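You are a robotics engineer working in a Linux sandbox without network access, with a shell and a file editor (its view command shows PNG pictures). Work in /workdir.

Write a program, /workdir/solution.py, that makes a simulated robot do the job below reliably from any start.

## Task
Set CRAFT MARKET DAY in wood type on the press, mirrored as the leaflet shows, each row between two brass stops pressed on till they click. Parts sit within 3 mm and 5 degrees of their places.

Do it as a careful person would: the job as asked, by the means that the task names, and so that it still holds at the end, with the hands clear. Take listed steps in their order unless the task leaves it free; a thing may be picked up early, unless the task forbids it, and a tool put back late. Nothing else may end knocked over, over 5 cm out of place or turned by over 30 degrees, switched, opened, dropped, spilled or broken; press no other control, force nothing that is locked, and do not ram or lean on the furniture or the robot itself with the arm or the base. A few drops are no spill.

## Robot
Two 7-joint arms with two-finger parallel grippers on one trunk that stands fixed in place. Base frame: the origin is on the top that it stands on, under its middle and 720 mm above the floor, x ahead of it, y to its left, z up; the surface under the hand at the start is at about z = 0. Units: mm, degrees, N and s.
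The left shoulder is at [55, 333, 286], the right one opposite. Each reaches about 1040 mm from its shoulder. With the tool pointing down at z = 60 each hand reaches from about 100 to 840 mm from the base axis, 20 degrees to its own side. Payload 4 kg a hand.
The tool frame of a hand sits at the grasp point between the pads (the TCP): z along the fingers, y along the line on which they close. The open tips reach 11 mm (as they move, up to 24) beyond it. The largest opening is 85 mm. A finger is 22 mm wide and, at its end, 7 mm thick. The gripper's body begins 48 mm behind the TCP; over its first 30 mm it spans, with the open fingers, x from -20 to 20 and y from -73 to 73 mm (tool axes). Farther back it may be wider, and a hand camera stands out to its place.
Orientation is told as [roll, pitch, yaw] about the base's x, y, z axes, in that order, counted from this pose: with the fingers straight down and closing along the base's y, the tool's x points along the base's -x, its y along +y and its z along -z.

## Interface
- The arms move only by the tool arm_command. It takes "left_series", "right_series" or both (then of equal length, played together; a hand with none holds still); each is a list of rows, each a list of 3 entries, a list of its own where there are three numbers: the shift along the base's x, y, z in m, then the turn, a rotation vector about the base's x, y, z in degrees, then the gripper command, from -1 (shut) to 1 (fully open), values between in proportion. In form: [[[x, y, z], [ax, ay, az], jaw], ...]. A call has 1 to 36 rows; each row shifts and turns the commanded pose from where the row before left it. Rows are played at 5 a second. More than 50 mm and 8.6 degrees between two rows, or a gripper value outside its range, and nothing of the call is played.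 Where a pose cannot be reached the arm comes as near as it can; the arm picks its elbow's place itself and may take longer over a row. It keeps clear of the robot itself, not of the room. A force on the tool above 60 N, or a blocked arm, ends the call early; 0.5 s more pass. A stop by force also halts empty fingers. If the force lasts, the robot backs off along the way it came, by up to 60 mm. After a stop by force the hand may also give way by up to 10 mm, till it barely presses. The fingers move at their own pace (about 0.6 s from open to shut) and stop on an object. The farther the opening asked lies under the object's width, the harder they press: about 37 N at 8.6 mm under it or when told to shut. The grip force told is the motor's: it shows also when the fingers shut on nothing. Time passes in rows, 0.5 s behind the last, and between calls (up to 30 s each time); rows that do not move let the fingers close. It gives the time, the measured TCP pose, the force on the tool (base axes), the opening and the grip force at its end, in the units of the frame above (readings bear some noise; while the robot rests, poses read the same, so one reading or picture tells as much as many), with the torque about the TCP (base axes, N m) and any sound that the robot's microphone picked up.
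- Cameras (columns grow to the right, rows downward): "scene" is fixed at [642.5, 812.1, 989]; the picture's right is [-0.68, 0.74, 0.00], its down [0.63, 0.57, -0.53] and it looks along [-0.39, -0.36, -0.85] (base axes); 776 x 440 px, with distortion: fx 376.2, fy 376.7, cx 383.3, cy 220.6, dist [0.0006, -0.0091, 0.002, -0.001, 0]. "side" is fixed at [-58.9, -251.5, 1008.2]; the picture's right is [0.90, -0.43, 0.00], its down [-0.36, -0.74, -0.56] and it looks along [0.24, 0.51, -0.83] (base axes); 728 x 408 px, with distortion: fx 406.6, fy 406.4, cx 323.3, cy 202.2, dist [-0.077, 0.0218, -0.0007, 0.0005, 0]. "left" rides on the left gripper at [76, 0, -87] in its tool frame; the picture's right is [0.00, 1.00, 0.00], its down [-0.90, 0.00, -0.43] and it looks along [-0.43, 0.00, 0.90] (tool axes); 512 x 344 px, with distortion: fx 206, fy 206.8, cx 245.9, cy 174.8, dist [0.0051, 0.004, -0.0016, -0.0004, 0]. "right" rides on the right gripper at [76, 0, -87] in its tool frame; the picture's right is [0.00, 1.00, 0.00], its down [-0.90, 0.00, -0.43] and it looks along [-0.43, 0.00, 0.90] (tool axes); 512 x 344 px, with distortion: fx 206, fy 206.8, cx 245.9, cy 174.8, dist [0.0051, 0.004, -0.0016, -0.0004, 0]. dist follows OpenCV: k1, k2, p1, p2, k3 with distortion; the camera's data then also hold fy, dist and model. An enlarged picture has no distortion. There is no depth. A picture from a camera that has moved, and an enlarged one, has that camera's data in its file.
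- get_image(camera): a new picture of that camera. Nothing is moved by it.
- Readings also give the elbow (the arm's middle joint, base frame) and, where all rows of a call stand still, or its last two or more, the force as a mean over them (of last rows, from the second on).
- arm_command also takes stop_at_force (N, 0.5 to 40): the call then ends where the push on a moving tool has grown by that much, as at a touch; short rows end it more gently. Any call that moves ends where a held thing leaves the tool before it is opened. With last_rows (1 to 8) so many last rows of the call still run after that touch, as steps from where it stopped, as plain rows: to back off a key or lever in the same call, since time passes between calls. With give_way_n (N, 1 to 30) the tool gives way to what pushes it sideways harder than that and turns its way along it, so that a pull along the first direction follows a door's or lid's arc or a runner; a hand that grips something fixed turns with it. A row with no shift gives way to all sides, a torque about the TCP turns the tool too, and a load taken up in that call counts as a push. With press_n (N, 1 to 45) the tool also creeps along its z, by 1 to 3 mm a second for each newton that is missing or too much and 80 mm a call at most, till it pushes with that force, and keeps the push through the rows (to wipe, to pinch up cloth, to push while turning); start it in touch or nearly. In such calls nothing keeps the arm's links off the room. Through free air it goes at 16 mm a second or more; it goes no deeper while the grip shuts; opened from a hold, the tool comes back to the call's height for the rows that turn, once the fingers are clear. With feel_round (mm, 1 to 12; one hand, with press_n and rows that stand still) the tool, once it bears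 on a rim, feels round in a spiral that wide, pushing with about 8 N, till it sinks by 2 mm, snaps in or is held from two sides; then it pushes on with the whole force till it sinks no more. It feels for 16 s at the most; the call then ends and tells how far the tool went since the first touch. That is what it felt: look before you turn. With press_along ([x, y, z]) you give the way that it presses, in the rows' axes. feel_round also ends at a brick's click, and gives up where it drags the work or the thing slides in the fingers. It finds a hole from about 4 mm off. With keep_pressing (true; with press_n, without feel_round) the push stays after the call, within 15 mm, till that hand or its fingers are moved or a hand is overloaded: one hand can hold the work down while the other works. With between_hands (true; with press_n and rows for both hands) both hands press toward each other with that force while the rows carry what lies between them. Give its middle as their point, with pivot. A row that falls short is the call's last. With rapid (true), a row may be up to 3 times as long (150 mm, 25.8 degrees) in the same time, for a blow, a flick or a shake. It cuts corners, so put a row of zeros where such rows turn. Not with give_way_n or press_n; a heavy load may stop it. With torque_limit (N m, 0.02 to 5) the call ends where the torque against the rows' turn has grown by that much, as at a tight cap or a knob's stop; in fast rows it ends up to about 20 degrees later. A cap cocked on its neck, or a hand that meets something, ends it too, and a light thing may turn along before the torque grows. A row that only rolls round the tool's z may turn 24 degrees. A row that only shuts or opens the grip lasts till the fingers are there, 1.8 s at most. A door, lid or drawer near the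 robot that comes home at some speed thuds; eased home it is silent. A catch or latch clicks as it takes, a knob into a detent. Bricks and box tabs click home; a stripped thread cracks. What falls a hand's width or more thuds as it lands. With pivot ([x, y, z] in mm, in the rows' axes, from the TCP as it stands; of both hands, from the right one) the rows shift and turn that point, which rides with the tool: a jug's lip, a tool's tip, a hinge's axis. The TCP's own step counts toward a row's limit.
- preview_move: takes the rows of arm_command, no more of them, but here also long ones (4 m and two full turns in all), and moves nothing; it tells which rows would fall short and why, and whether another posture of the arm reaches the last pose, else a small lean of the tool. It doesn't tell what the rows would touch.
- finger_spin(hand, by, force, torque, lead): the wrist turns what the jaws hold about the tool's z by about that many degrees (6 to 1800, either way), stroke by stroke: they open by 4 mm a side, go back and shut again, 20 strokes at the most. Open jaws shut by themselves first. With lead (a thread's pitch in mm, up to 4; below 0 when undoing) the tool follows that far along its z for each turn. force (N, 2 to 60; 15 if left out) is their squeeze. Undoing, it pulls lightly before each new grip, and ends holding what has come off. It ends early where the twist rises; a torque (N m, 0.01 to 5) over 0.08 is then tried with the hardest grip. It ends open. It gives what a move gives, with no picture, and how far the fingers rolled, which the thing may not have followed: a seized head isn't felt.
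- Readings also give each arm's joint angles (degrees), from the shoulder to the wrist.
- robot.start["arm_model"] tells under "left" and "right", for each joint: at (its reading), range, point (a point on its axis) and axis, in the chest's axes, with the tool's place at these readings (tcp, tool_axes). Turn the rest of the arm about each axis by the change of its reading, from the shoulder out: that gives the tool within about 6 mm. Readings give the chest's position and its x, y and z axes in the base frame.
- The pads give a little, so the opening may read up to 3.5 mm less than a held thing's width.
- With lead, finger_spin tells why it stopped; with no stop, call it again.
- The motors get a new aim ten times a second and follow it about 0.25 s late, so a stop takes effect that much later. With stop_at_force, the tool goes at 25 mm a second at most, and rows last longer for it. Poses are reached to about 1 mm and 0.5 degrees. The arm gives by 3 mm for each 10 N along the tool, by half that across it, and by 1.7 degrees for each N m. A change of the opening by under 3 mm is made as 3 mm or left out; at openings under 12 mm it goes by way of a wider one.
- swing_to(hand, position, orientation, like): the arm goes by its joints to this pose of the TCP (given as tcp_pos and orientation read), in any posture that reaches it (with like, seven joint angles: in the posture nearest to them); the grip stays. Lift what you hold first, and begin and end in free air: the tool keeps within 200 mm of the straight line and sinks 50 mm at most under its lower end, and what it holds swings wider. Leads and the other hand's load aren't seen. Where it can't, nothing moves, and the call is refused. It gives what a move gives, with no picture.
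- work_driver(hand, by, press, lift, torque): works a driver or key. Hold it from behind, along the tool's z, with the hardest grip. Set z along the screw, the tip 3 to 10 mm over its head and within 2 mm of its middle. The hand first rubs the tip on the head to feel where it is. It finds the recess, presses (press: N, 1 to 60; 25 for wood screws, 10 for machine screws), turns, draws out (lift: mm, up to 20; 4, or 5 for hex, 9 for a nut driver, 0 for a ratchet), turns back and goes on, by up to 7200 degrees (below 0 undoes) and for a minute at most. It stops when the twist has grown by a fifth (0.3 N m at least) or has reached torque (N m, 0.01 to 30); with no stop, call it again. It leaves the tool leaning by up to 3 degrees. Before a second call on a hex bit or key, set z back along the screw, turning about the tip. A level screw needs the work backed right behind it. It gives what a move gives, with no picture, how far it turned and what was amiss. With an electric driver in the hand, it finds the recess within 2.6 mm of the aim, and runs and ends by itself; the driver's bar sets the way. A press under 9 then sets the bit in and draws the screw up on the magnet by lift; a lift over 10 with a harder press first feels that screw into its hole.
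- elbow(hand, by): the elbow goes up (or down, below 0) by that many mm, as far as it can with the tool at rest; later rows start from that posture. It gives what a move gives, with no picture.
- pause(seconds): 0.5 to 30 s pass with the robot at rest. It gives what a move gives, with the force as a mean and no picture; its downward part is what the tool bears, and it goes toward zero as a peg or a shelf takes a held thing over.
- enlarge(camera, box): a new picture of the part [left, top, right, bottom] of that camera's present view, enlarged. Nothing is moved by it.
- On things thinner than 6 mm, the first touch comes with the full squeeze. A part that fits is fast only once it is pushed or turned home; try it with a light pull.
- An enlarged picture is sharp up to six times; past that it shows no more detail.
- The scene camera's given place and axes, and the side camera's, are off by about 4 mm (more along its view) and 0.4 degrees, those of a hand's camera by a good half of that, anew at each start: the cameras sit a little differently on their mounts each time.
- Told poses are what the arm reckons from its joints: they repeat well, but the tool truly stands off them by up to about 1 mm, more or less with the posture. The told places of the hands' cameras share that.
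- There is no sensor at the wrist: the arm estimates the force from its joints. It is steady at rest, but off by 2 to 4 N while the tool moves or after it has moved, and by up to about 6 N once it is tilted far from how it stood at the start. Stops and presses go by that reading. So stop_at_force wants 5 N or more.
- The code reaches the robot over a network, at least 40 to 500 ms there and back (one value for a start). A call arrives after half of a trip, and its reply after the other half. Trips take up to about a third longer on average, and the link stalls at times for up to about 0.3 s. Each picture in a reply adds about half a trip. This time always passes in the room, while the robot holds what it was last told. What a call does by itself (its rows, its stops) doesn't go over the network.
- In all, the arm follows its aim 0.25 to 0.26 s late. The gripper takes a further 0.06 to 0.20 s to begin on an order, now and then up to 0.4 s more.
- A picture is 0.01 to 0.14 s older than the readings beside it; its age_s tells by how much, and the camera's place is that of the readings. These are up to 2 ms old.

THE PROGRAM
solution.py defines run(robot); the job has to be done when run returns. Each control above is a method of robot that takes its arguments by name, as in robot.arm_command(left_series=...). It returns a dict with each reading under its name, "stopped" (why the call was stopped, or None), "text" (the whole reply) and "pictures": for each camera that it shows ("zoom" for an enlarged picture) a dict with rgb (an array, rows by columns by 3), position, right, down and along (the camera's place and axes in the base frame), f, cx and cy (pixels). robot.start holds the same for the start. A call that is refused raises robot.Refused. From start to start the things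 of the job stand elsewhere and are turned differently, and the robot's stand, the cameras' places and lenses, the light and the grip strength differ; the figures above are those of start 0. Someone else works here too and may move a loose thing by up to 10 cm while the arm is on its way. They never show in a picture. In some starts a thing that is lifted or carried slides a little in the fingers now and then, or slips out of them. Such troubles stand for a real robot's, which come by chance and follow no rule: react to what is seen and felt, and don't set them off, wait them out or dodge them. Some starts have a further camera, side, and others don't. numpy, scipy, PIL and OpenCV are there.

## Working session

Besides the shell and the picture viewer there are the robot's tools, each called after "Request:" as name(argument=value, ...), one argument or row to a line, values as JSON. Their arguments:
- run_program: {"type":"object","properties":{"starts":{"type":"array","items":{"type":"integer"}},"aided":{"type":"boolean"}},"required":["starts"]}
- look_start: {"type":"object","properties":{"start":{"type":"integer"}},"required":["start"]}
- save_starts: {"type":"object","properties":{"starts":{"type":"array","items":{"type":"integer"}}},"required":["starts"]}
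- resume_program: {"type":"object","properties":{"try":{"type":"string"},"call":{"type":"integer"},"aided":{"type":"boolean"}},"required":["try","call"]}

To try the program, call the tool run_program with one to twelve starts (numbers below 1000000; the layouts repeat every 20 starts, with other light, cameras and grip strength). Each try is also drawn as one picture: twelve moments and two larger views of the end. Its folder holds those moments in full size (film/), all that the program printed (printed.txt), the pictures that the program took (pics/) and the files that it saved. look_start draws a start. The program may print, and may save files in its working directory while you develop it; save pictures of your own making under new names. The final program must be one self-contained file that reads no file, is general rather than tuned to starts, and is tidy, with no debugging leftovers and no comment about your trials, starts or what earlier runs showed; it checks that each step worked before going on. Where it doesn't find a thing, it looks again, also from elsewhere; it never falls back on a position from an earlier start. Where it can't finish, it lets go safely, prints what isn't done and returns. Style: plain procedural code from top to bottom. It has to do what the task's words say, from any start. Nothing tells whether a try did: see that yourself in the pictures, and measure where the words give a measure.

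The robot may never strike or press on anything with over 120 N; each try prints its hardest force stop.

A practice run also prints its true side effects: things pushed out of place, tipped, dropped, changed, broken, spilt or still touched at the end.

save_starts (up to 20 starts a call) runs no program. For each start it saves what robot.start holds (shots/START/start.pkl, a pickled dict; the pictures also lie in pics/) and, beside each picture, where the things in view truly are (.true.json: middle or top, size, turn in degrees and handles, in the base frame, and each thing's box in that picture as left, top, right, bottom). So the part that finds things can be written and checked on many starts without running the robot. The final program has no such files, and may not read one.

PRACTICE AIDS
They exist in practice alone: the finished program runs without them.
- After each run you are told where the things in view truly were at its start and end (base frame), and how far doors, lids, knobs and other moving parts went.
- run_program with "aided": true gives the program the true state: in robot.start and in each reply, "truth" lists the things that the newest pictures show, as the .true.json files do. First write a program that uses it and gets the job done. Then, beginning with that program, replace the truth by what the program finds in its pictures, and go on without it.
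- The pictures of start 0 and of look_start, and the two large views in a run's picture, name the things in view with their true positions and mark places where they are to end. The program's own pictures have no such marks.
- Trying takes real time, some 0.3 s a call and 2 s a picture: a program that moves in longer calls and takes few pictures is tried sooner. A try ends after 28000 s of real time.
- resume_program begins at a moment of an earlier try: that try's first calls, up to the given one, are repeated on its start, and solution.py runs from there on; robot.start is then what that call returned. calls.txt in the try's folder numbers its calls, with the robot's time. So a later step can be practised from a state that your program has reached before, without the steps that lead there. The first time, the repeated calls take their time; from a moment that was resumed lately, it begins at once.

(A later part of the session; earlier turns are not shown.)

```bash
cd /workdir && cat src/s4_plan.py src/s5_move.py
```

```text
# ---------------------------------------------------------------- keeping clear

ROOMY = 10.0


def solid(pose, xs, ys, zs, radius=0.0):
    """A box whose upright edges are padded by a radius."""
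    spans = np.array([xs, ys, zs], float)
    return Record(into=inv(pose @ shift(*spans.mean(1))), half=(spans[:, 1] - spans[:, 0]) / 2, radius=radius)


def rod(a, b, radius, beyond=0.0):
    along = np.subtract(b, a)
    axis = np.cross((0, 0, 1), along)
    angle = math.degrees(math.atan2(norm(axis), along[2]))
    pose = shift(*a) @ turn(*(axis * angle / (norm(axis) + 1e-9)))
    return solid(pose, (0, 0), (0, 0), (-beyond, norm(along) + beyond), radius)


def part_solid(part):
    if part.kind == STOP:
        return solid(part.pose, (0, 0), (0, 0), (0, STOP_HEIGHT), 10)
    half = WIDTH[part.kind] / 2
    return solid(part.pose, (-half, half), (-LENGTH / 2, LENGTH / 2), (0, TYPE_HEIGHT))


def walls(job):
    return [solid(job.press, (-2000, 2000), (480, 900), (0, 2000)),
            solid(job.press, (-2000, -950), (-2000, 500), (0, 2000))]


def fixtures(job):
    """The bench, the press, the leaflet, the wall with its shelf, and the robot's fixed parts."""
    press, base = job.press, np.eye(4)
    things = [solid(base, (-3000, 3000), (-3000, 3000), (-500, 0)),
              solid(press, (-172, 172), (-118, 215), (0, BED)),
              rod(*apply(press, [(-150, 172, 66), (150, 172, 66)]), 24),
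              solid(press, (-167, 167), (163, 181), (0, 144)),
              solid(press, (-800, 800), (305, 500), (772, 1100)),
              solid(press, (380, 1000), (300, 500), (0, 75)),
              solid(base, (0, 0), (0, 0), (0, 48), 58),
              solid(base, (0, 0), (0, 0), (0, 100), 36),
              solid(base, (-85, 50), (-10, 10), (82, 122), 32),
              rod((0, 0, 110), (-200, 0, 900), 32)] + walls(job)
    for side in (-1, 1):
        things.append(solid(press @ shift(160 * side), (-11, 11), (-118, 215), (0, 31)))
        things.append(solid(press @ shift(159 * side), (-11, 11), (140, 205), (0, 99)))
        things.append(solid(press @ shift(540 * side), (-15, 15), (420, 500), (650, 780)))
        things += [solid(press @ shift(181 * side, y), (-12, 12), (-13, 13), (0, 14)) for y in (-98, 170)]
    things += [solid(press, (-148, 148), (y - 4, y + 4), (0, BAR_TOP)) for _, y in ROWS]
    things += [solid(press, (x, x), (y, y), (0, PIN_TOP), 3) for x, y in PINS]
    for x, y, _ in job.shoulder.values():
        things += [solid(base, (x, x), (y, y), (0, 345), 56), solid(base, (x - 66, x), (y - 32, y + 32), (0, 150))]
    if job.leaflet is None:
        return things + [solid(press, (-800, -100), (100, 500), (0, 275))]
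    return things + [solid(job.leaflet @ turn(x=-LEAFLET_LEAN), (-225, 225), (-8, 20), (-10, 310)),
                     solid(job.leaflet, (-225, 225), (65, 200), (0, 150))]


def arm_solids(job, hand, tool):
    arm = posture(job, hand, tool[None])
    joints = [job.shoulder[hand], arm.elbow[0], arm.wrist[0], tool[:3, 3]]
    return [rod(a, b, radius, 45) for a, b, radius in zip(joints, joints[1:], (70, 70, 95))]


def obstacles(job, hand, without=None, parked=False):
    """All that this hand has to keep clear of; the other arm is where it stands now, or parked."""
    other = other_hand(hand)
    tool = job.home[other] if parked else tool_now(job, other)
    parts = [part for part in job.loose + job.placed if part is not without]
    return fixtures(job) + arm_solids(job, other, tool) + [part_solid(part) for part in parts]


def distance(thing, points):
    x, y, z = np.moveaxis(abs(apply(thing.into, points)) - thing.half, -1, 0)
    flat = np.hypot(np.maximum(x, 0), np.maximum(y, 0)) + np.minimum(np.maximum(x, y), 0) - thing.radius
    return np.hypot(np.maximum(flat, 0), np.maximum(z, 0)) + np.minimum(np.maximum(flat, z), 0)


def posture(job, hand, tools):
    """How the arm stands for each tool pose with its elbow up, and how far that is from its limits."""
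    shoulder = job.shoulder[hand]
    wrist = tools[:, :3, 3] - HAND_LENGTH * tools[:, :3, 2]
    x, y, z = (wrist - shoulder).T
    span, bearing = np.sqrt(x * x + y * y + z * z), np.arctan2(y, x)
    rise = np.arctan2(z, np.hypot(x, y)) + np.arccos(
        np.clip((UPPER_ARM ** 2 + span ** 2 - FOREARM ** 2) / (2 * UPPER_ARM * span), -1, 1))
    elbow = shoulder + UPPER_ARM * np.c_[np.cos(rise) * np.cos(bearing), np.cos(rise) * np.sin(bearing), np.sin(rise)]
    forearm = (wrist - elbow) / norm(wrist - elbow, axis=1, keepdims=True)
    across = np.c_[np.sin(bearing), -np.cos(bearing), 0 * bearing]
    m = np.stack([np.cross(across, forearm), across, forearm], axis=1) @ tools[:, :3, :3]
    twist = np.degrees(np.arctan2(m[:, 1, 0] - m[:, 0, 1], m[:, 0, 0] + m[:, 1, 1]))
    bend = np.degrees(np.arccos(np.clip(m[:, 2, 2], -1, 1)))
    roll = wrap(2 * np.degrees(np.arctan2(m[:, 1, 2], m[:, 0, 2]))) / 2 * np.minimum(bend / 25, 1)
    stretch = np.min([span - SHORTEST, LONGEST - span, 4 * (114 - bend), 4 * (86 - np.degrees(rise)),
                      4 * (168 - abs(np.degrees(bearing)))], axis=0)
    return Record(wrist=wrist, elbow=elbow, bearing=np.degrees(bearing), twist=twist, stretch=stretch,
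                  winding=np.minimum(178 - abs(twist), 205 - abs(twist - roll)))


def clearance(job, hand, tools, shape, things):
    """For each tool pose the least gap between the hand or its arm and the things, up to ROOMY."""
    gap = np.full(len(tools), ROOMY)
    for group in shape:
        middle = (group[:, :3].min(0) + group[:, :3].max(0)) / 2
        size = (norm(group[:, :3] - middle, axis=1) + group[:, 3]).max()
        middles = tools[:, :3, :3] @ middle + tools[:, :3, 3]
        for thing in things:
            near = np.flatnonzero((distance(thing, middles) - size < gap) & (gap > -6))
            if len(near):
                points = group[:, :3] @ tools[near, :3, :3].transpose(0, 2, 1) + tools[near, None, :3, 3]
                gap[near] = np.minimum(gap[near], (distance(thing, points) - group[:, 3]).min(1))
    arm = posture(job, hand, tools)
    links = np.concatenate([np.linspace(arm.wrist, arm.elbow, 6), np.linspace(arm.elbow, job.shoulder[hand], 7)[1:4]])
    for thing in things:
        if thing.half[2] > 60:
            gap = np.minimum(gap, distance(thing, links).min(0) - 52)
    return gap


def strain(job, hand, tools, shape, things, heights=(0,)):
    """How awkward each tool pose is, also when raised by these heights; infinite where it won't do."""
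    cost = np.zeros(len(tools))
    for height in heights:
        arm = posture(job, hand, shift(z=height) @ tools)
        here = 2 * np.maximum(1 - arm.stretch / 45, 0) ** 2 + 2 * np.maximum(1 - arm.winding / 45, 0) ** 2
        cost = np.maximum(cost, np.where((arm.stretch > 4) & (arm.winding > 2), here, np.inf))
    gap = np.full(len(tools), ROOMY)
    for height in heights:
        left = np.flatnonzero(np.isfinite(cost) & (gap > 1))
        gap[left] = np.minimum(gap[left], clearance(job, hand, shift(z=height) @ tools[left], shape, things))
    return np.where(gap > 1, cost + 4 * np.maximum(1 - gap / 5, 0) ** 2, np.inf)


# ---------------------------------------------------------------- ways for a hand

def tools_from(coords):
    """Tool poses from rows of x, y, z, yaw, tilt and roll."""
    coords = np.reshape(coords, (-1, 6))
    tools = np.tile(np.eye(4), (len(coords), 1, 1))
    tools[:, :3, :3] = Rotation.from_euler("ZYX", coords[:, 3:], degrees=True).as_matrix()
    tools[:, :3, 3] = coords[:, :3]
    return tools @ DOWN


def coords_of(tool):
    return np.r_[tool[:3, 3], Rotation.from_matrix((tool @ DOWN)[:3, :3]).as_euler("ZYX", degrees=True)]


def headings(tools):
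    return np.degrees(np.arctan2(-tools[..., 0, 1], tools[..., 1, 1]))


def steps_along(waypoints, length, angle):
    coords = [waypoints[:1]]
    for a, b in zip(waypoints, waypoints[1:]):
        count = math.ceil(max(norm(b[:3] - a[:3]) / length, norm(b[3:] - a[3:]) / angle, 1e-6))
        coords.append(np.linspace(a, b, count + 1)[1:])
    return tools_from(np.vstack(coords))


def routes(job, hand, start, goal, shape, things, climb, twist_now=None):
    """Yields clear ways from one tool pose to another as waypoints, the shortest first."""
    ends = np.array([start, goal])
    a, b, arm = coords_of(start), coords_of(goal), posture(job, hand, ends)
    twist = arm.twist[0] if twist_now is None else twist_now + wrap(arm.twist[0] - twist_now)
    spin = (twist - arm.twist[1]) + (arm.bearing[1] - arm.bearing[0])
    b[3] = a[3] + spin + wrap(b[3] - a[3] - spin)
    end_gaps = clearance(job, hand, ends, shape, things) - 0.5
    shoulder = job.shoulder[hand][:2]
    radii = norm(arm.wrist[:, :2] - shoulder, axis=1)
    chance = np.random.default_rng(1)
    ways = [np.array([a, b])]
    for count in (1, 1, 1, 2, 2, 2, 3, 4) * 80:
        shares = np.sort(chance.uniform(0, 1, (count, 3)), axis=0)[:, [0, 0, 0, 1, 2, 2]]
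        vias = a + shares * (b - a)
        if count > 2:
            # These ways lead the wrist round the arm's own base.
            shares = np.linspace(0, 1, count + 2)[1:-1]
            vias = a + shares[:, None] * (b - a)
            bearing = np.radians(np.interp(shares, (0, 1), arm.bearing))
            radius = np.interp(shares, (0, 1), radii) + chance.uniform(-20, 100)
            vias[:, :2] = (shoulder + radius[:, None] * np.c_[np.cos(bearing), np.sin(bearing)]
                           + HAND_LENGTH * tools_from(vias)[:, :2, 2])
        scatter = np.array([150, 150, 0, 35, 15 if climb > 50 else 0, 0]) / max(count - 1, 1)
        vias += chance.uniform(0.1, 1) * chance.normal(size=(count, 6)) * scatter
        vias[:, 2] += climb * chance.uniform(0, 1) ** 2
        ways.append(np.vstack([a, vias, b]))
    ways.sort(key=lambda way: norm(np.diff(way, axis=0) * (1, 1, 1.5, 1.5, 1.5, 1.5), axis=1).sum())
    for way in ways:
        tools = steps_along(way, 14, 4)
        along = posture(job, hand, tools)
        twists = np.unwrap(along.twist, period=360) + (twist - along.twist[0])
        if along.stretch.min() < min(arm.stretch.min() - 1, 12) or abs(twists).max() > max(178, abs(twist) + 2):
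            continue
        if along.winding.min() < min(arm.winding.min() - 8, 0) and abs(twist) < 170:
            continue
        count = np.arange(len(tools))
        needed = np.minimum(np.minimum(end_gaps[0] + 1.2 * count, end_gaps[1] + 1.2 * count[::-1]), 8)
        if all((clearance(job, hand, tools[part], shape, things) >= needed[part]).all()
               for part in (slice(2, None, 5), slice(None))):
            yield way


def home_of(job, hand):
    """A place where the arm waits, high up and away from the press."""
    x, y, _ = job.shoulder[hand]
    bearings = np.arange(-140, 141, 10)
    tools = tools_from([(x + radius * math.cos(math.radians(b)), y + radius * math.sin(math.radians(b)), z, b + 180, 0, 0)
                        for radius, z in ((330, 170), (360, 230), (430, 310)) for b in bearings])
    wide = [group + (0, 0, 0, 25) for group in hand_shape(85)]
    cost = strain(job, hand, tools, wide, fixtures(job))
    outward = np.sign(y) * (tools[:, 1, 3] - y)
    from_press = norm(tools[:, :2, 3] - job.press[:2, 3], axis=1)
    return tools[np.argmin(100 * cost - np.minimum(outward, 160) - np.minimum(from_press, 380) - 0.3 * tools[:, 0, 3])]


def viewpoints(job, hand, target, distance_off, parked=True):
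    """Tool poses from which the hand's camera sees the target ahead of the fingers, and their strain."""
    tools = tools_from([(0, 0, 0, yaw, tilt, 0) for yaw in range(0, 360, 15) for tilt in (0, 10, 20, 30, 40, 50)])
    sight = CAMERA @ turn(x=10) @ shift(z=distance_off)
    tools[:, :3, 3] = target - (tools @ sight)[:, :3, 3]
    slant = np.degrees(np.arccos(np.clip(-(tools @ sight)[:, 2, 2], -1, 1)))
    wide = [group + (0, 0, 0, 15) for group in hand_shape(85)]
    things = obstacles(job, hand, parked=parked)
    rays = np.linspace(target + (0, 0, 50), (tools @ CAMERA)[:, :3, 3], 12)
    hidden = np.min([distance(thing, rays).min(0) for thing in fixtures(job)[1:]], axis=0)
    return tools, strain(job, hand, tools, wide, things) + (slant / 30) ** 2 + 2 * np.clip(1 - hidden / 30, 0, 2)


def other_hand(hand):
    return HANDS[1 - HANDS.index(hand)]


def tool_now(job, hand):
    turned = np.eye(4)
    turned[:3, :3] = Rotation.from_euler("xyz", job.now[hand + "_orientation"], degrees=True).as_matrix()
    return shift(*job.now[hand + "_tcp_pos"]) @ turned @ DOWN


# ---------------------------------------------------------------- moving and looking

def rows_through(job, hand, tools):
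    jaw = float(np.clip(job.opening[hand] / 42.5 - 1, -1, 1))
    return [[((b[:3, 3] - a[:3, 3]) / 1000).tolist(), six_of(b @ inv(a))[3:].tolist(), jaw]
            for a, b in zip(tools, tools[1:])]


def can_follow(job, hand, waypoints):
    """Asks the robot whether its arm gets through these waypoints."""
    reply = job.robot.preview_move(**{hand + "_series": rows_through(job, hand, steps_along(waypoints, 400, 60))})
    return "fall short" not in reply["text"]


def play(job, hand, rows, **options):
    """Plays rows till they end or something stops them; tells whether they ran to their end."""
    for first in range(0, len(rows), 36):
        job.now = job.robot.arm_command(**{hand + "_series": rows[first:first + 36]}, **options)
        job.clicks += "snap" in job.now["text"]
        if job.now["stopped"]:
            return False
    return True


def straight_to(job, hand, goal):
    a, b = coords_of(tool_now(job, hand)), coords_of(goal)
    b[3] = a[3] + wrap(b[3] - a[3])
    return np.array([a, b])


def move(job, hand, goal, step=30.0, **options):
    """A straight move to a tool pose nearby."""
    return play(job, hand, rows_through(job, hand, steps_along(straight_to(job, hand, goal), step, 8)), **options)


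def set_opening(job, hand, opening):
    job.opening[hand] = opening
    play(job, hand, rows_through(job, hand, [np.eye(4)] * 2))


def opening_now(job, hand):
    return float(job.now[hand + "_gripper_width"])


def twist_now(job, hand):
    angles = job.now[hand + "_joint angles"]
    return (angles[4] + angles[6]) * job.twist_sign[hand]


def raise_elbow(job, hand, allowed):
    """The elbow wanders off during long moves, while the ways are planned with it upright."""
    upright = posture(job, hand, tool_now(job, hand)[None])
    if norm(upright.elbow[0] - job.now[hand + "_elbow"]) > allowed and upright.winding[0] > 25:
        job.now = job.robot.elbow(hand=hand, by=float(upright.elbow[0, 2] - job.now[hand + "_elbow"][2] + 30))


def follow(job, hand, way):
    """Goes along a way, in short stages where the elbow has little room; False if it does not arrive."""
    tools = steps_along(way, 25 if job.held else 45, 8)
    room = min(distance(thing, posture(job, hand, tools).elbow).min() for thing in walls(job)) - 55
    stage = 36 if room > 250 else 4 if room < 150 else 8
    for first in range(0, len(tools) - 1, stage):
        if not play(job, hand, rows_through(job, hand, tools[first:first + stage + 1])):
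            return False
        if norm(six_of(inv(tools[:first + stage + 1][-1]) @ tool_now(job, hand))) > 8:
            return False
        raise_elbow(job, hand, min(room / 3, 110))
    return True


def travel(job, hand, goal, shape=None, things=None, climb=250.0):
    """Takes the hand to a tool pose by a clear way; False if there is none."""
    shape = shape or hand_shape(round(max(opening_now(job, hand), job.opening[hand])))
    things = things or obstacles(job, hand)
    found = routes(job, hand, tool_now(job, hand), goal, shape, things, climb, twist_now(job, hand))
    for way in itertools.islice(found, 0, 30, 6):
        if can_follow(job, hand, way):
            return follow(job, hand, way)
    return False


def look(job, hand, target=None, zoom=1.0):
    """A picture from a hand's camera, enlarged round the target, with the fingers marked as in the way."""
    lens = job.lens[hand]
    size = np.array(lens.rgb.shape[1::-1], float)
    lens.pose = tool_now(job, hand) @ CAMERA
    middle = size / 2 if target is None else project(lens, target)
    middle = np.clip(middle, size / zoom / 2, size - size / zoom / 2)
    box = np.round(np.r_[middle - size / zoom / 2, middle + size / zoom / 2]).astype(int)
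    shot = job.robot.enlarge(camera=hand, box=box.tolist())["pictures"]["zoom"]
    pic = picture_from(shot, job.mount[hand], job.balance[hand])
    pic.tool = pic.told @ inv(CAMERA)
    # Moves are commanded in the arm's own reckoning, which differs a little from the camera's.
    pic.to_arm = tool_now(job, hand) @ inv(pic.tool)
    return cover(pic, [apply(pic.tool, block) for block in gripper_blocks(opening_now(job, hand))])
```

```bash
cd /workdir && cat src/s6_prep.py src/s7_track.py src/s8_grip.py
```

```text
# ---------------------------------------------------------------- getting to know the scene

def new_job(robot):
    start = robot.start
    job = Record(robot=robot, now=start, press=None, leaflet=None, held=None, clicks=0, checked=True, steps=[],
                 loose=[], placed=[], views=[], hints=[], scans=[], shunned=[],
                 lens={}, mount={}, balance={}, opening={}, shoulder={}, twist_sign={}, base_sign={}, home={})
    chest = np.eye(4)
    chest[:3] = np.c_[np.transpose(start["chest axes"]), start["chest position"]]
    for hand in HANDS:
        model = start["arm_model"][hand]
        job.shoulder[hand] = apply(chest, (*model["point"][0][:2], model["point"][1][2]))
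        job.twist_sign[hand] = np.sign(np.dot(model["axis"][6], model["tool_axes"][2]))
        job.base_sign[hand] = np.sign(model["axis"][0][2])
        job.lens[hand] = picture_from(start["pictures"][hand])
        job.mount[hand], job.balance[hand], job.opening[hand] = np.eye(4), np.ones(3), 85.0
    for name, shot in start["pictures"].items():
        pic = picture_from(shot)
        if name in HANDS:
            pic = cover(pic, [apply(tool_now(job, name), block) for block in gripper_blocks(85)], 4)
        job.views.append(pic)
    return job


def park(job, hand):
    """Takes an empty hand to its waiting place, by the joints if its posture allows no other way."""
    home = job.home[hand]
    if norm(six_of(inv(home) @ tool_now(job, hand))) < 6 or travel(job, hand, home):
        return
    here = tool_now(job, hand)
    for height in (380, 340, 300):
        if here[2, 3] > height - 10 or travel(job, hand, shift(z=height - here[2, 3]) @ here):
            break
    else:
        raise Trouble(f"the {hand} hand finds no way up")
    bearing = posture(job, hand, home[None]).bearing[0]
    job.now = job.robot.swing_to(hand=hand, position=(home[:3, 3] + (0, 0, 60)).tolist(),
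                                 orientation=[0.0, 0.0, float(coords_of(home)[3])],
                                 like=[float(bearing * job.base_sign[hand]), 0, 0, 105, 0, 75, 0])
    move(job, hand, home)


def reach(job, hand, goal):
    """Takes an empty hand to a tool pose, with the other arm out of the way."""
    park(job, other_hand(hand))
    if travel(job, hand, goal):
        return True
    park(job, hand)
    return travel(job, hand, goal)


def view(job, hand, target, distance_off, zoom, unlike=()):
    """A picture of a place from above, taken with another yaw than those named; None if out of reach."""
    tools, cost = viewpoints(job, hand, target, distance_off)
    yaws = np.array([coords_of(tool)[3] for tool in tools])
    cost += 0.2 * abs(wrap(yaws - coords_of(tool_now(job, hand))[3])) / 90
    for yaw in unlike:
        cost += 4 * np.maximum(1 - abs(wrap(yaws - yaw)) / 75, 0)
    for index in np.argsort(cost)[:9:3]:
        if np.isfinite(cost[index]) and reach(job, hand, tools[index]):
            return look(job, hand, target, zoom)
    return None


def solve_mounts(job, sightings):
    """The press's pose and the cameras' true places on the hands, from sightings of the press."""
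    def unpack(values):
        mounts = {hand: nudge(values[3 + 6 * k:9 + 6 * k]) for k, hand in enumerate(HANDS)}
        return job.press @ shift(*values[:2]) @ turn(z=values[2]), mounts

    def misfit(values):
        press, mounts = unpack(values)
        errors = [six_of(inv(press) @ told @ mounts[hand] @ seen) / (0.5, 0.5, 0.5, 0.3, 0.3, 0.1)
                  for hand, told, seen in sightings]
        return np.concatenate(errors + [values[3:] / np.tile((1.5, 1.5, 3, 0.3, 0.3, 0.3), 2)])

    job.press, job.mount = unpack(least_squares(misfit, np.zeros(15), loss="soft_l1").x)


def calibrate(job):
    """Each hand looks at the press from three sides."""
    pics, sightings = [], []
    for hand in HANDS:
        yaws = []
        for _ in range(5):
            pic = view(job, hand, apply(job.press, (0, 0, BAR_TOP)), 250, 1.5, yaws)
            if pic is None:
                break
            yaws.append(coords_of(pic.tool)[3])
            pose, share = fit(pic, job.press, press_edges(), (10, 10, 4, 0.3, 0.3, 3),
                              [(0, 20, 2), (1, 20, 2), (2, 6, 3), (5, 4, 1)])
            if share > 0.5:
                pics.append((hand, pic))
                sightings.append((hand, pic.told, inv(pic.pose) @ pose))
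                solve_mounts(job, sightings)
            if sum(h == hand for h, _ in pics) == 3:
                break
    if not pics:
        raise Trouble("the press is not where it seemed to be")
    for k, (hand, pic) in enumerate(pics):
        pic.pose = pic.told @ job.mount[hand]
        pose, _ = fit(pic, job.press, press_edges(), (2, 2, 2, 0.2, 0.2, 0.5))
        sightings[k] = (hand, pic.told, inv(pic.pose) @ pose)
        rgb, seen = plan_view(pic, pose @ shift(z=BED), np.arange(-130, 131, 5), np.array([-50, -36, -22, 22, 36, 50]))
        grey = np.median(rgb[seen], axis=0)
        job.balance[hand] = job.balance[hand] * (grey.mean() / grey) ** (1 / sum(h == hand for h, _ in pics))
    solve_mounts(job, sightings)


# ---------------------------------------------------------------- keeping track of the parts

SURVEY = ((330, 110), (330, -120), (0, -200), (-340, -120), (-340, 70))
OUTSKIRTS = ((0, 0), (-480, 20), (500, 0), (250, -230), (-250, -230))
NEEDED = [STOP] * 6 + [kind for word, _ in ROWS for kind in word]


def leaflet_block(job):
    return apply(job.leaflet @ turn(x=-LEAFLET_LEAN), corners((-220, 220), (0, 5), (0, 305)))


def off_the_bench(job):
    """Blocks that hide the bench."""
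    blocks = [apply(job.press, corners((-172, 172), (-118, 215), (0, 28))), leaflet_block(job),
              apply(job.press, np.vstack([corners((-169, 169), (140, 205), (0, 99)), corners((-167, 167), (172,), (144,))]))]
    return blocks + [apply(part.pose, hull_of(part.kind)) for part in job.placed + job.loose if lowest(part.kind, part.pose) > 12]


def known_blocks(job):
    """Blocks round all that is known to look like wood or brass."""
    pins = [apply(job.press @ shift(x, y), np.vstack([ring(5, BED, 8), ring(5, PIN_TOP + 2, 8)])) for x, y in PINS]
    return pins + [leaflet_block(job)] + [apply(part.pose, hull_of(part.kind)) for part in job.placed + job.loose]


def centre_of(part):
    return (part.pose @ middle_of(part.kind))[:3, 3]


def coincide(a, b):
    return norm(centre_of(a) - centre_of(b)) < 16


def is_stray(part):
    """Whether a loose part lies in any other way than face up on the bench."""
    return lean_of(part.pose) > 7 or lowest(part.kind, part.pose) > 5


def forget(job, part):
    job.loose = [other for other in job.loose if not coincide(other, part)]


def is_gone(pic, part):
    """Whether the picture shows bare bench where the part should be."""
    pixels = project(pic, apply(part.pose, 0.6 * body_of(part.kind) + (0, 0, 4)))[None]
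    seen = sample(pic.free, pixels, cv2.BORDER_CONSTANT) > 0
    return np.mean(seen & (greenness(sample(pic.rgb, pixels)) > 0)) > 0.4


def take_in(job, pic):
    """Brings the list of loose parts up to date with a picture; gives the parts that it shows."""
    parts = find_parts(pic, job.press, off_the_bench(job))
    for part in parts:
        part.range = norm(apply(inv(pic.pose), part.pose[:3, 3])) / part.share ** 2
        if not any(old.kind == part.kind and old.range < part.range and apart(old.pose, part.pose) < 5 for old in job.loose):
            forget(job, part)
            job.loose.append(part)
    for old in list(job.loose):
        if not any(coincide(old, part) for part in parts) and is_gone(pic, old):
            forget(job, old)
            job.hints.insert(0, centre_of(old))
    job.hints = [spot for spot in odd_spots(pic, known_blocks(job)) + job.hints
                 if all(distance(part_solid(part), spot) > 12 for part in job.loose)]
    return parts


def missing(job):
    kinds = list(NEEDED)
    for part in job.placed + job.loose:
        if part.kind in kinds:
            kinds.remove(part.kind)
    return kinds


def scan(job, target, distance_off, zoom=1.3):
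    """Looks at a place from a side from which it has not been scanned lately."""
    unlike = [yaw for place, yaw in job.scans if norm(place - target) < 90][-3:]
    costs = {hand: viewpoints(job, hand, target, distance_off)[1].min() + norm(target - job.shoulder[hand]) / 400
             for hand in HANDS}
    for hand in sorted(HANDS, key=costs.get):
        pic = view(job, hand, target, distance_off, zoom, unlike)
        if pic is not None:
            job.scans.append((target, coords_of(pic.tool)[3]))
            job.views.append(pic)
            take_in(job, pic)
            return pic
    return None


def examine(job, spot):
    """Looks closely from three sides at something that may be a missing part."""
    kinds, pics = missing(job), []
    while kinds and missing(job) == kinds and len(pics) < 3:
        pics.append(scan(job, spot, 190, 2.2))
    pics = [pic for pic in pics if pic is not None]
    if len(pics) > 1 and missing(job) == kinds:
        part = match_anyhow(pics, known_blocks(job), kinds, spot)
        if part and not any(coincide(part, other) for other in job.loose + job.placed):
            job.loose.append(part)


def search(job, kinds, tries):
    """Scans the likely places, then the whole bench, till no part of these kinds is missing."""
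    everywhere, visited = itertools.cycle(OUTSKIRTS + SURVEY), []
    for attempt in range(tries):
        if not set(kinds) & set(missing(job)):
            break
        hints = [spot for spot in job.hints if all(norm(spot - place) > 45 for place in visited)]
        if not hints or attempt % 4 == 3:
            scan(job, apply(job.press, (*next(everywhere), 20)), 320)
            continue
        target = np.r_[hints[0][:2], 20]
        job.hints = [spot for spot in job.hints if norm(spot - target) > 45]
        scan(job, target, 260)
        for spot in [spot for spot in job.hints if norm(spot - target) < 45][:1]:
            examine(job, spot)
        visited.append(target)


def survey(job):
    for x, y in SURVEY:
        scan(job, apply(job.press, (x, y, 20)), 320)
    job.leaflet, _ = find_leaflet(job.views, job.press)
    search(job, NEEDED, 6)


def doubt(job, part):
    """Takes a part that is not as it seemed off the list and looks for it anew."""
    forget(job, part)
    job.hints.insert(0, centre_of(part))
    search(job, [part.kind], 8)
    return False


# ---------------------------------------------------------------- choosing a grip

CARRY_HEIGHT, JAW_ROOM = 61.0, 7.5


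def span_of(kind, crosswise=False):
    return WIDTH[kind] if crosswise or kind == STOP else LENGTH


@functools.lru_cache(maxsize=None)
def grips_for(kind, crosswise=False):
    """Ways to hold a part: tool poses in its frame, and how poorly each one holds."""
    pad = corners(np.linspace(-11, 11, 12), (0,), tip_of(span_of(kind, crosswise)) - np.linspace(0, 30, 16))
    if kind == STOP:
        top, yaws, asides, floors = STOP_HEIGHT, (0,), (0, -4, 4), (3, 6)
    else:
        room = span_of(kind, not crosswise) / 2 - 7
        top, yaws, floors = SHOULDER, (90, 270) if crosswise else (0, 180), (4, 9)
        asides = [aside for aside in (0, -6, 6, -12, 12) if abs(aside) <= room]
    tools, costs = [], []
    for yaw, tilt, aside, floor in itertools.product(yaws, (-20, -10, 0, 10, 20, 30, 40, 45, 50), asides, floors):
        tool = turn(y=tilt) @ DOWN
        points = apply(tool, pad)
        up = floor - points[:, 2].min()
        tools.append(turn(z=yaw) @ shift(aside - points[points[:, 2] + up <= top, 0].mean(), 0, up) @ tool)
        costs.append(0.6 * ((tilt - 3) / 30) ** 2 + 0.6 * (aside / 8) ** 2 + 0.9 * (floor > floors[0]))
    return np.array(tools), np.array(costs)


def lookalikes(kind, pose):
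    """All the poses that a part in this pose may as well be said to have."""
    return np.array([pose @ turn(z=yaw) for yaw in (range(0, 360, 15) if kind == STOP else (0,))])


def raised(kind, pose):
    """A part's pose at the height at which it is carried."""
    return shift(z=max(CARRY_HEIGHT - lowest(kind, pose), 30)) @ pose


def grip_strain(job, hand, kind, pose, tools, span, without):
    """For each tool pose at a part: the strain of having the open hand there and above."""
    lift = (raised(kind, pose) - pose)[2, 3]
    cost = strain(job, hand, tools, hand_shape(round(span + JAW_ROOM)), obstacles(job, hand, without, parked=True),
                  (0, lift / 2, lift))
    for shunned_hand, tool in job.shunned:
        if shunned_hand == hand:
            unlike = norm(tools[:, :3, 3] - tool[:3, 3], axis=1) / 15 + norm(tools[:, :3, :3] - tool[:3, :3], axis=(1, 2)) * 4
            cost += 6 * np.exp(-unlike)
    return cost


def holds(job, hand, kind, pose, part=None, crosswise=False):
    """For each grip: the best of the poses that a part lying here may be said to have, and the cost."""
    (grips, poorness), span, poses = grips_for(kind, crosswise), span_of(kind, crosswise), lookalikes(kind, pose)
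    costs = grip_strain(job, hand, kind, pose, (poses[:, None] @ grips).reshape(-1, 4, 4), span, part).reshape(len(poses), -1)
    return [Record(hand=hand, kind=kind, part=part, span=span, grip=grip, pose=poses[costs[:, k].argmin()], rest=np.eye(4),
                   strain=costs[:, k].min(), cost=costs[:, k].min() + poorness[k] + crosswise / 2)
            for k, grip in enumerate(grips)]


def turning_holds(job, hand, part, crosswise):
    """Holds about a stray part's middle with which the hand can lay it on its foot, or else on a side."""
    kind, span = part.kind, span_of(part.kind, crosswise)
    depths = (4, 2, 0, -2) if kind == STOP else (7, 4, 1, -2)
    choices = list(itertools.product((0,) if kind == STOP else (0, 180), range(0, 360, 5), range(len(depths))))
    grips = np.array([middle_of(kind) @ turn(z=90 * crosswise + side) @ turn(y=angle) @ DOWN @ shift(z=depths[k] - tip_of(span))
                      for side, angle, k in choices])
    poses = lookalikes(kind, part.pose)
    tools = poses[:, None] @ grips
    costs = 3 * (1 + tools[..., 2, 2]) + 6 * tools[..., 2, 1] ** 2 + [0.4 * k for _, _, k in choices]
    fair = (tools[..., 2, 2] < -0.55) & (abs(tools[..., 2, 1]) < 0.65)
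    costs[fair] += grip_strain(job, hand, kind, part.pose, tools[fair], span, part)
    costs[~fair] = np.inf
    found = []
    for angle in (0, 90, -90):
        rest = shift(z=3) @ resting(kind, turn(x=angle) if crosswise else turn(y=angle))
        ends = rest @ grips
        tips = ends[:, 2, 3] + tip_of(span) * ends[:, 2, 2] - 11 * abs(ends[:, 2, 0])
        clear = (ends[:, 2, 2] < -0.55) & (tips > 2)
        total = np.where(clear, costs.min(0) + 3 * (1 + ends[:, 2, 2]) + 6 * (angle != 0), np.inf)
        found += [Record(hand=hand, kind=kind, part=part, span=span, grip=grips[k], pose=poses[costs[:, k].argmin()], rest=rest,
                         cost=total[k]) for k in np.argsort(total)[:6:2]]
    return found


def plan_of(hold, end, cost, final):
    return Record(hand=hold.hand, kind=hold.kind, part=hold.part, span=hold.span, grip=hold.grip, rest=hold.rest,
                  start=hold.pose, end=end, cost=cost, final=final, in_hand=inv(hold.grip))


def cheapest(options, count):
    return sorted((option for option in options if np.isfinite(option.cost)), key=lambda option: option.cost)[:count]


def free_spots(job):
    """Level poses where the bench has been seen bare and nothing lies."""
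    spots = apply(job.press, corners(np.arange(-520, 521, 40), np.arange(-280, 201, 40), (0,)))
    discs = spots[:, None] + np.vstack([ring(45, 0, 16), ring(22, 0, 8)])
    bare = np.any([((greenness(sample(pic.rgb, project(pic, discs))) > 0)
                    & (sample(pic.free, project(pic, discs), cv2.BORDER_CONSTANT) > 0)).all(1) for pic in job.views], axis=0)
    things = fixtures(job)[1:] + [part_solid(part) for part in job.loose]
    room = np.min([distance(thing, spots + (0, 0, 12)) for thing in things], axis=0)
    if not np.any(bare & (room > 52)):
        raise Trouble("there is no room on the bench")
    return [shift(*spot) @ turn(z=yaw_of(job.press)) for spot in spots[bare & (room > 52)]]


def strain_on_bench(job, hold, spots):
    """The part's poses at each spot and each of twelve yaws, and the strain of the hold there."""
    poses = np.array([spot @ turn(z=yaw) @ hold.rest for spot in spots for yaw in range(0, 360, 30)])
    return poses, grip_strain(job, hold.hand, hold.kind, poses[0], poses @ hold.grip, hold.span, hold.part)


def relay_plans(job, picks, puts=()):
    """Plans that lay a part down on the bench, where it can then be gripped with one of the holds in puts."""
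    spots = free_spots(job)
    onward = np.min([strain_on_bench(job, put, spots)[1] + put.cost for put in puts], axis=0) if puts else 0
    if puts and puts[0].kind == STOP:
        onward = np.repeat(onward.reshape(-1, 12).min(1), 12)
    plans = []
    for pick in picks:
        poses, costs = strain_on_bench(job, pick, spots)
        heading = headings(pick.pose @ pick.grip)
        costs += onward + pick.cost + 1.5
        costs += [apart(pose, pick.pose) / 500 + apart(pose, job.press) / 800 + abs(wrap(yaw - heading)) / 400
                  for pose, yaw in zip(poses, headings(poses @ pick.grip))]
        plans.append(plan_of(pick, poses[costs.argmin()], costs.min(), False))
    return plans


def rescue_plan(job, part):
    """The best way to bring a stray part onto the bench or to turn it toward face up; None if there is none."""
    picks = [hold for hand in HANDS for crosswise in {False, part.kind != STOP}
             for hold in turning_holds(job, hand, part, crosswise)]
    plans = cheapest(relay_plans(job, cheapest(picks, 10)), 1)
    return plans[0] if plans else None


def choose_plan(job, kind, goal):
    """The best way to bring a loose part of this kind to its goal, or nearer to it; None if there is none."""
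    parts = [part for part in job.loose if part.kind == kind]
    plans, picks, puts = [], [], []
    for hand in HANDS:
        ends = holds(job, hand, kind, goal)
        puts += cheapest(ends, 3)
        for part in parts:
            starts = holds(job, hand, kind, part.pose, part)
            picks += cheapest(starts, 2)
            plans += [plan_of(start, end.pose, start.cost + end.strain + apart(part.pose, goal) / 2000, True)
                      for start, end in zip(starts, ends)]
    plans = cheapest(plans, 1)
    if puts and (not plans or plans[0].cost > cheapest(puts, 1)[0].cost + 2.5):
        if kind != STOP:
            for hand, part in itertools.product(HANDS, parts):
                picks += cheapest(holds(job, hand, kind, part.pose, part, crosswise=True), 2)
        plans = cheapest(plans + relay_plans(job, cheapest(picks, 8), puts), 1)
    return plans[0] if plans else None
```

```bash
cd /workdir && cat src/s9_hand.py src/sa_main.py
```

```text
# ---------------------------------------------------------------- handling a part

def settle(job, hand, goal):
    """Moves to a tool pose nearby and makes up for what the arm falls short."""
    for _ in range(2):
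        if norm(six_of(inv(goal) @ tool_now(job, hand))) > 0.5:
            move(job, hand, goal)


def push(job, hand, force, seconds, **options):
    rows = rows_through(job, hand, [np.eye(4)] * round(5 * seconds + 1))
    return play(job, hand, rows, press_n=force, press_along=[0, 0, -1], **options)


def height_over(job, hand, tool):
    return tool_now(job, hand)[2, 3] - tool[2, 3]


def is_holding(job, plan):
    return opening_now(job, plan.hand) > 8


def shun(job, plan, pose):
    """Notes that the planned grip did not work at this pose of the part."""
    job.shunned.append((plan.hand, pose @ plan.grip))
    return False


def loaded_shape(plan):
    return hand_shape(round(plan.span)) + (balls(apply(plan.in_hand, hull_of(plan.kind))),)


def can_deliver(job, plan):
    """Whether the arm, now above the part, would get through the rest of the plan."""
    hand, over_end = plan.hand, raised(plan.kind, plan.end) @ plan.grip
    things = obstacles(job, hand, plan.part)
    for climb in (0, 60, 250):
        ways = routes(job, hand, tool_now(job, hand), over_end, loaded_shape(plan), things, climb, twist_now(job, hand))
        for way in itertools.islice(ways, 0, 30, 6):
            down = way[-1] - (0, 0, over_end[2, 3] - (plan.end @ plan.grip)[2, 3], 0, 0, 0)
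            if can_follow(job, hand, np.vstack([way, down])):
                return True
    return False


def see_again(job, pic, part):
    """The pose of a loose part in a picture from close by; None if it is not there."""
    for other in take_in(job, pic):
        if coincide(other, part):
            return other.pose if other.kind == part.kind and not is_stray(part) else None
    pose, share = fit(pic, part.pose, part_edges(part.kind), (1.5, 1.5, 1.5, 2, 2, 2), [(0, 3, 1), (1, 3, 1), (2, 3, 1)])
    return pose if share > 0.55 else None


def pick_up(job, plan):
    """Looks at the part from above, grips it and lifts it; False if things are not as planned."""
    hand, kind, part = plan.hand, plan.kind, plan.part
    set_opening(job, hand, plan.span + JAW_ROOM)
    if not reach(job, hand, raised(kind, plan.start) @ plan.grip):
        return shun(job, plan, plan.start)
    if not can_deliver(job, plan):
        return shun(job, plan, plan.end)
    pic = look(job, hand, centre_of(part), 1.5)
    pose = see_again(job, pic, part)
    if pose is None:
        return doubt(job, part)
    start = pose @ inv(part.pose) @ plan.start
    forget(job, part)
    part = Record(kind=kind, pose=pose, range=0.0)
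    job.loose.append(part)
    tool = pic.to_arm @ start @ plan.grip
    if norm(six_of(inv(plan.start) @ start)) > 10:
        return False
    if clearance(job, hand, tool[None], hand_shape(round(plan.span + JAW_ROOM)), obstacles(job, hand, part))[0] < 0:
        return shun(job, plan, plan.start)
    # The fingers come down within the plane of their pads.
    above = shift(*(28 * ((0, 0, 1) - tool[2, 1] * tool[:3, 1]))) @ tool
    move(job, hand, above)
    move(job, hand, tool, 5, stop_at_force=8)
    gripped = norm(six_of(inv(tool) @ tool_now(job, hand))) < 2.5
    if gripped:
        set_opening(job, hand, 0)
        gripped = -4 < opening_now(job, hand) - plan.span < 2.5
    if not gripped:
        set_opening(job, hand, plan.span + JAW_ROOM)
        move(job, hand, shift(z=15) @ above)
        shun(job, plan, plan.start)
        return doubt(job, part)
    plan.in_hand = inv(tool_now(job, hand)) @ pic.to_arm @ start
    plan.in_hand[1, 3] = inv(plan.grip)[1, 3]
    forget(job, part)
    job.held = plan
    move(job, hand, pic.to_arm @ raised(kind, start) @ plan.grip, 20)
    return True


def let_go(job, plan, rise):
    set_opening(job, plan.hand, plan.span + JAW_ROOM)
    job.held = None
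    move(job, plan.hand, shift(z=rise) @ tool_now(job, plan.hand))


def carry(job, plan, pose):
    """Takes the held part to above a pose, low over the bench if there is such a way."""
    for climb in (0, 60, 250):
        goal = raised(plan.kind, pose) @ plan.grip
        if is_holding(job, plan) and travel(job, plan.hand, goal, loaded_shape(plan), climb=climb):
            return is_holding(job, plan)
    return False


def lay_down(job, plan, pose):
    """Lays the held part on the bench; it may have slid in the fingers on the way."""
    hand, tool = plan.hand, pose @ plan.grip
    if not carry(job, plan, pose):
        return False
    move(job, hand, shift(z=30) @ tool)
    move(job, hand, shift(z=-8) @ tool, 3, stop_at_force=6)
    if not is_holding(job, plan):
        return False
    if height_over(job, hand, tool) > 22:
        move(job, hand, raised(plan.kind, pose) @ plan.grip)
        return False
    let_go(job, plan, 45)
    job.loose.append(Record(kind=plan.kind, pose=shift(z=-lowest(plan.kind, pose)) @ pose, range=np.inf))
    return True


def free_hand(job):
    """Lays down what a hand still holds; tells whether there was nothing to lose or that worked."""
    plan = job.held
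    if plan is None:
        return True
    hand, here = plan.hand, tool_now(job, plan.hand) @ inv(plan.grip)
    if is_holding(job, plan):
        move(job, hand, shift(z=max(CARRY_HEIGHT - lowest(plan.kind, here), 0)) @ tool_now(job, hand))
        poses, costs = strain_on_bench(job, plan, free_spots(job))
        costs += [apart(pose, here) / 200 for pose in poses]
        costs += abs(wrap(headings(poses @ plan.grip) - headings(tool_now(job, hand)))) / 200
        for index in np.argsort(costs)[:60:10]:
            if is_holding(job, plan) and lay_down(job, plan, poses[index]):
                return True
    if is_holding(job, plan):
        move(job, hand, shift(z=-lowest(plan.kind, tool_now(job, hand) @ inv(plan.grip))) @ tool_now(job, hand), 3, stop_at_force=6)
    job.hints.insert(0, tool_now(job, hand)[:3, 3])
    let_go(job, plan, 40)
    return False


# ---------------------------------------------------------------- setting a part on the press

def find_press_again(job, pic, part, press, spread):
    """The press as a picture shows it round a part, which counts for more than what the arm reckons."""
    edges = press_edges([(other.kind, inv(job.press) @ other.pose) for other in job.placed if other is not part])
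    return fit(cover(pic, [apply(part.pose, body_of(part.kind))], 3), press, edges, spread * np.repeat((1, 0.2), 3))


def find_held(pic, kind, expected):
    """The pose of the held part, which may have slid and swung between the pads, and its share of edges."""
    spread = (1.5, 1.5, 1, 1, 1, 0.01) if kind == STOP else (2, 1, 2, 0.5, 3, 0.5)
    search = [(0, 6, 1), (1, 2, 1), (2, 4, 1)] + ([] if kind == STOP else [(4, 8, 2)])
    best, most = fit(pic, expected, part_edges(kind), spread, search)
    if most < 0.75:
        for x, z, angle in itertools.product((0, -6, 6), (0, -7) if kind == STOP else (0, -7, -14), (0, -18, 18)):
            guess = expected @ shift(x, 0, z) @ middle_of(kind) @ turn(y=angle) @ inv(middle_of(kind))
            pose, share = fit(pic, guess, part_edges(kind), spread, search)
            if share > most + 0.1:
                best, most = pose, share
    return best, most


def sight(job, plan):
    """Finds the held part and the press from one place; gives the part's goal in the arm's reckoning, or None."""
    hand, kind = plan.hand, plan.kind
    wide, close = look(job, hand), look(job, hand, (plan.end + tool_now(job, hand) @ plan.in_hand)[:3, 3] / 2, 2.2)
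    pose, share = find_held(close, kind, close.tool @ plan.in_hand)
    press, press_share = find_press_again(job, wide, Record(kind=kind, pose=pose), job.press, 1.5)
    if share < 0.55 or press_share < 0.45:
        return None
    press, _ = find_press_again(job, close, Record(kind=kind, pose=pose), press, 0.4)
    plan.in_hand = inv(close.tool) @ pose
    return close.to_arm @ press @ inv(job.press) @ plan.end


def leeway(job, plan):
    """The sideways shift with which a part comes down clear of its neighbour in the row."""
    side = np.sign((inv(job.press) @ plan.end)[0, 3]) if plan.kind == STOP else -1
    lag = max((-(inv(part.goal) @ part.pose)[0, 3] for part in job.placed if apart(part.goal, plan.end) < 50), default=0)
    return shift(*(side * np.clip(2 + lag, 2.5, 6) * job.press[:3, 0]))


def seat_letter(job, plan, tool):
    """Lowers the letter onto the bar beside its place and slides it up to its neighbour."""
    hand, beside = plan.hand, leeway(job, plan) @ tool
    move(job, hand, shift(z=max(height_over(job, hand, tool) - 8, 30)) @ beside)
    move(job, hand, shift(z=7) @ beside, 5, stop_at_force=8)
    if height_over(job, hand, tool) > 9 or not is_holding(job, plan):
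        return False
    settle(job, hand, shift(z=7) @ beside)
    move(job, hand, shift(z=-2.5) @ beside, 1.5, stop_at_force=5)
    if height_over(job, hand, tool) > 2 or not is_holding(job, plan):
        return False
    move(job, hand, shift(z=height_over(job, hand, tool) + 0.3) @ shift(*(0.4 * job.press[:3, 0])) @ tool, 1, stop_at_force=8)
    return True


def seat_stop(job, plan, tool):
    """Lowers the stop beside the end of its row, brings it over its pin and slips it on."""
    hand, beside = plan.hand, leeway(job, plan) @ tool
    move(job, hand, shift(z=max(height_over(job, hand, tool) - 8, 26)) @ beside)
    move(job, hand, shift(z=11.5) @ beside, 4, stop_at_force=8)
    if height_over(job, hand, tool) > 13.5 or not is_holding(job, plan):
        return False
    settle(job, hand, shift(z=11.5) @ tool)
    push(job, hand, 9, 1.8)
    if height_over(job, hand, tool) > 4.5 and is_holding(job, plan):
        push(job, hand, 10, 1, feel_round=3)
    return height_over(job, hand, tool) < 4.5 and is_holding(job, plan)


def deliver(job, plan):
    """Carries the held part to its goal, seats it and lets go; gives its place in the arm's reckoning, or None."""
    hand, seat = plan.hand, seat_stop if plan.kind == STOP else seat_letter
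    if carry(job, plan, plan.end):
        over = tool_now(job, hand)
        for aside in (0, 0, 0.7, -0.7):
            place = sight(job, plan)
            if place is not None:
                tool = place @ shift(y=aside) @ inv(plan.in_hand)
                gap = clearance(job, hand, tool[None], hand_shape(round(plan.span)), obstacles(job, hand))[0]
                if gap < -1 or not can_follow(job, hand, straight_to(job, hand, tool)):
                    break
                if seat(job, plan, tool):
                    let_go(job, plan, 36)
                    return place
            if not is_holding(job, plan):
                break
            move(job, hand, shift(z=-height_over(job, hand, over)) @ tool_now(job, hand))
    if is_holding(job, plan):
        shun(job, plan, plan.end)
    return None


def press_home(job, part, place, first_hand, clicks):
    """Presses on the middle of a stop with shut fingers, in various ways till it clicks; tells whether it did."""
    choices = list(itertools.product((0, -20, 10, 20, 30, 40, 50), (0, -2, 2, -4, 4)))
    tips = np.array([shift(aside) @ turn(y=tilt) @ DOWN @ shift(11 * np.sign(tilt), 0, -tip_of(0)) for tilt, aside in choices])
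    top = shift(*place[:2, 3], STOP_SEAT + STOP_HEIGHT + 2) @ turn(z=yaw_of(place))
    tools = (lookalikes(STOP, top)[:, None] @ tips).reshape(-1, 4, 4)
    poorness = np.resize([(tilt / 25) ** 2 + (tilt != 0) + (aside / 2) ** 2 for tilt, aside in choices], len(tools))
    costs = {hand: strain(job, hand, tools, hand_shape(0), obstacles(job, hand, part, parked=True), (-2, 10)) + poorness
             + abs(wrap(headings(tools) - headings(tool_now(job, hand)))) / 90 + 3 * (hand != first_hand) for hand in HANDS}
    for _ in range(6):
        hand = min(HANDS, key=lambda hand: costs[hand].min())
        if job.clicks > clicks or not np.isfinite(costs[hand].min()):
            break
        tool = tools[costs[hand].argmin()]
        costs[hand] += 4 * np.exp(-abs(wrap(headings(tools) - headings(tool))) / 30)
        set_opening(job, hand, 0)
        if reach(job, hand, shift(z=5) @ tool):
            for force in (25, 35, 45):
                if job.clicks == clicks:
                    push(job, hand, force, 2)
            move(job, hand, shift(z=25) @ tool)
    return job.clicks > clicks


def in_place(job, pic, part):
    """Measures where a set letter lies; False if it is off or can't be made out."""
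    if share_in_sight(pic, part) < 0.7 or norm(centre_of(part) - pic.pose[:3, 3]) > 260:
        return False
    press, press_share = find_press_again(job, pic, part, job.press, 1.5)
    pose, share = fit(pic, press @ inv(job.press) @ part.pose, part_edges(part.kind), (2, 2, 1.5, 2, 2, 2),
                      [(0, 4, 1), (1, 2, 1), (2, 4, 1)])
    if share < 0.5 or press_share < 0.45:
        return False
    part.pose = job.press @ inv(press) @ pose
    return bool(np.all(abs(six_of(inv(part.goal) @ part.pose)) < (4, 2, 2.8, 3, 3, 3)))


def first_astray(job, parts, pic=None):
    """Looks over set letters, from several sides where in doubt; gives the first that is not in its place."""
    for part in parts:
        for distance_off in (170, 200, 180, None):
            if pic is not None and in_place(job, pic, part):
                break
            if distance_off is None:
                return part
            pic = scan(job, centre_of(part), distance_off, 1.5)
    return None


# ---------------------------------------------------------------- the job

def steps_of(job):
    """The leaflet's steps: name, kind and goal of each part."""
    stops = [Record(name=f"the {'right' if x > 0 else 'left'} stop of {word}", kind=STOP, goal=job.press @ shift(x, y, STOP_SEAT))
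             for (x, y), (word, _) in zip(PINS, ROWS * 2)]
    letters = []
    for (word, y), (x, _) in zip(ROWS, PINS):
        x -= WIDTH[STOP] / 2 + PLAY
        for kind in word:
            letters.append(Record(name=f"the {kind} of {word}", kind=kind, goal=job.press @ shift(x - WIDTH[kind] / 2, y, BED)))
            x -= WIDTH[kind] + PLAY
    return stops[:3] + letters + stops[3:]


def open_steps(job):
    return [step for step in job.steps if all(step.name != part.name for part in job.placed)]


def set_letters(job):
    return [part for part in job.placed if part.kind != STOP]


def take_back(job, part):
    """Counts a part that is not in its place as loose again, and with it the letters that follow in its row."""
    for other in list(job.placed):
        x, y, _ = (inv(part.goal) @ other.goal)[:3, 3]
        if other is part or (other.kind != STOP and part.kind != STOP and abs(y) < 20 and x < 0):
            job.placed = [kept for kept in job.placed if kept is not other]
            job.loose.append(Record(kind=other.kind, pose=other.pose, range=np.inf))


def set_part(job, step, plan):
    """Sets the held part and checks that it sits."""
    clicks = job.clicks
    place = deliver(job, plan)
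    if place is None:
        job.checked = False
        return
    part = Record(**vars(step), pose=step.goal)
    job.placed.append(part)
    if step.kind == STOP:
        sits = press_home(job, part, place, plan.hand, clicks)
    else:
        sits = first_astray(job, [part], look(job, plan.hand, centre_of(part), 1.2)) is None
    if sits:
        job.shunned = []
    else:
        shun(job, plan, plan.end)
        take_back(job, part)


def work_on(job, step):
    """One move toward a step: putting a stray part right, laying the part down for a better grip, or setting it."""
    if all(part.kind != step.kind for part in job.loose):
        search(job, [step.kind], 14)
    strays = [part for part in job.loose if is_stray(part)]
    plan = rescue_plan(job, strays[0]) if strays else choose_plan(job, step.kind, step.goal)
    if plan is None:
        raise Trouble("a part that is needed can't be found or reached")
    if not pick_up(job, plan):
        return
    if plan.final:
        set_part(job, step, plan)
    elif not lay_down(job, plan, plan.end):
        shun(job, plan, plan.end)
    if not free_hand(job):
        job.checked = False
        search(job, [plan.kind], 14)


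def get_ready(job):
    job.press, _ = find_press(job.views)
    job.leaflet, _ = find_leaflet(job.views, job.press)
    for hand in HANDS:
        job.home[hand] = home_of(job, hand)
    calibrate(job)
    survey(job)
    job.steps = steps_of(job)


def set_type(job):
    tries = {step.name: 0 for step in job.steps}
    while open_steps(job):
        step = open_steps(job)[0]
        if not any(is_stray(part) for part in job.loose) and (not job.checked or (step is job.steps[-3] and not tries[step.name])):
            job.checked = True
            part = first_astray(job, set_letters(job))
            if part:
                take_back(job, part)
                continue
        tries[step.name] += 1
        if tries[step.name] > 25:
            raise Trouble(f"{step.name} does not go into its place")
        work_on(job, step)


def run(robot):
    job = new_job(robot)
    try:
        get_ready(job)
        set_type(job)
    except (Trouble, robot.Refused) as trouble:
        print("Gave up:", trouble)
        print("Not done:", ", ".join(step.name for step in open_steps(job)) or "the whole job")
    try:
        free_hand(job)
        for hand in HANDS:
            park(job, hand)
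    except (Trouble, robot.Refused) as trouble:
        print("The hands could not be taken away:", trouble)
```

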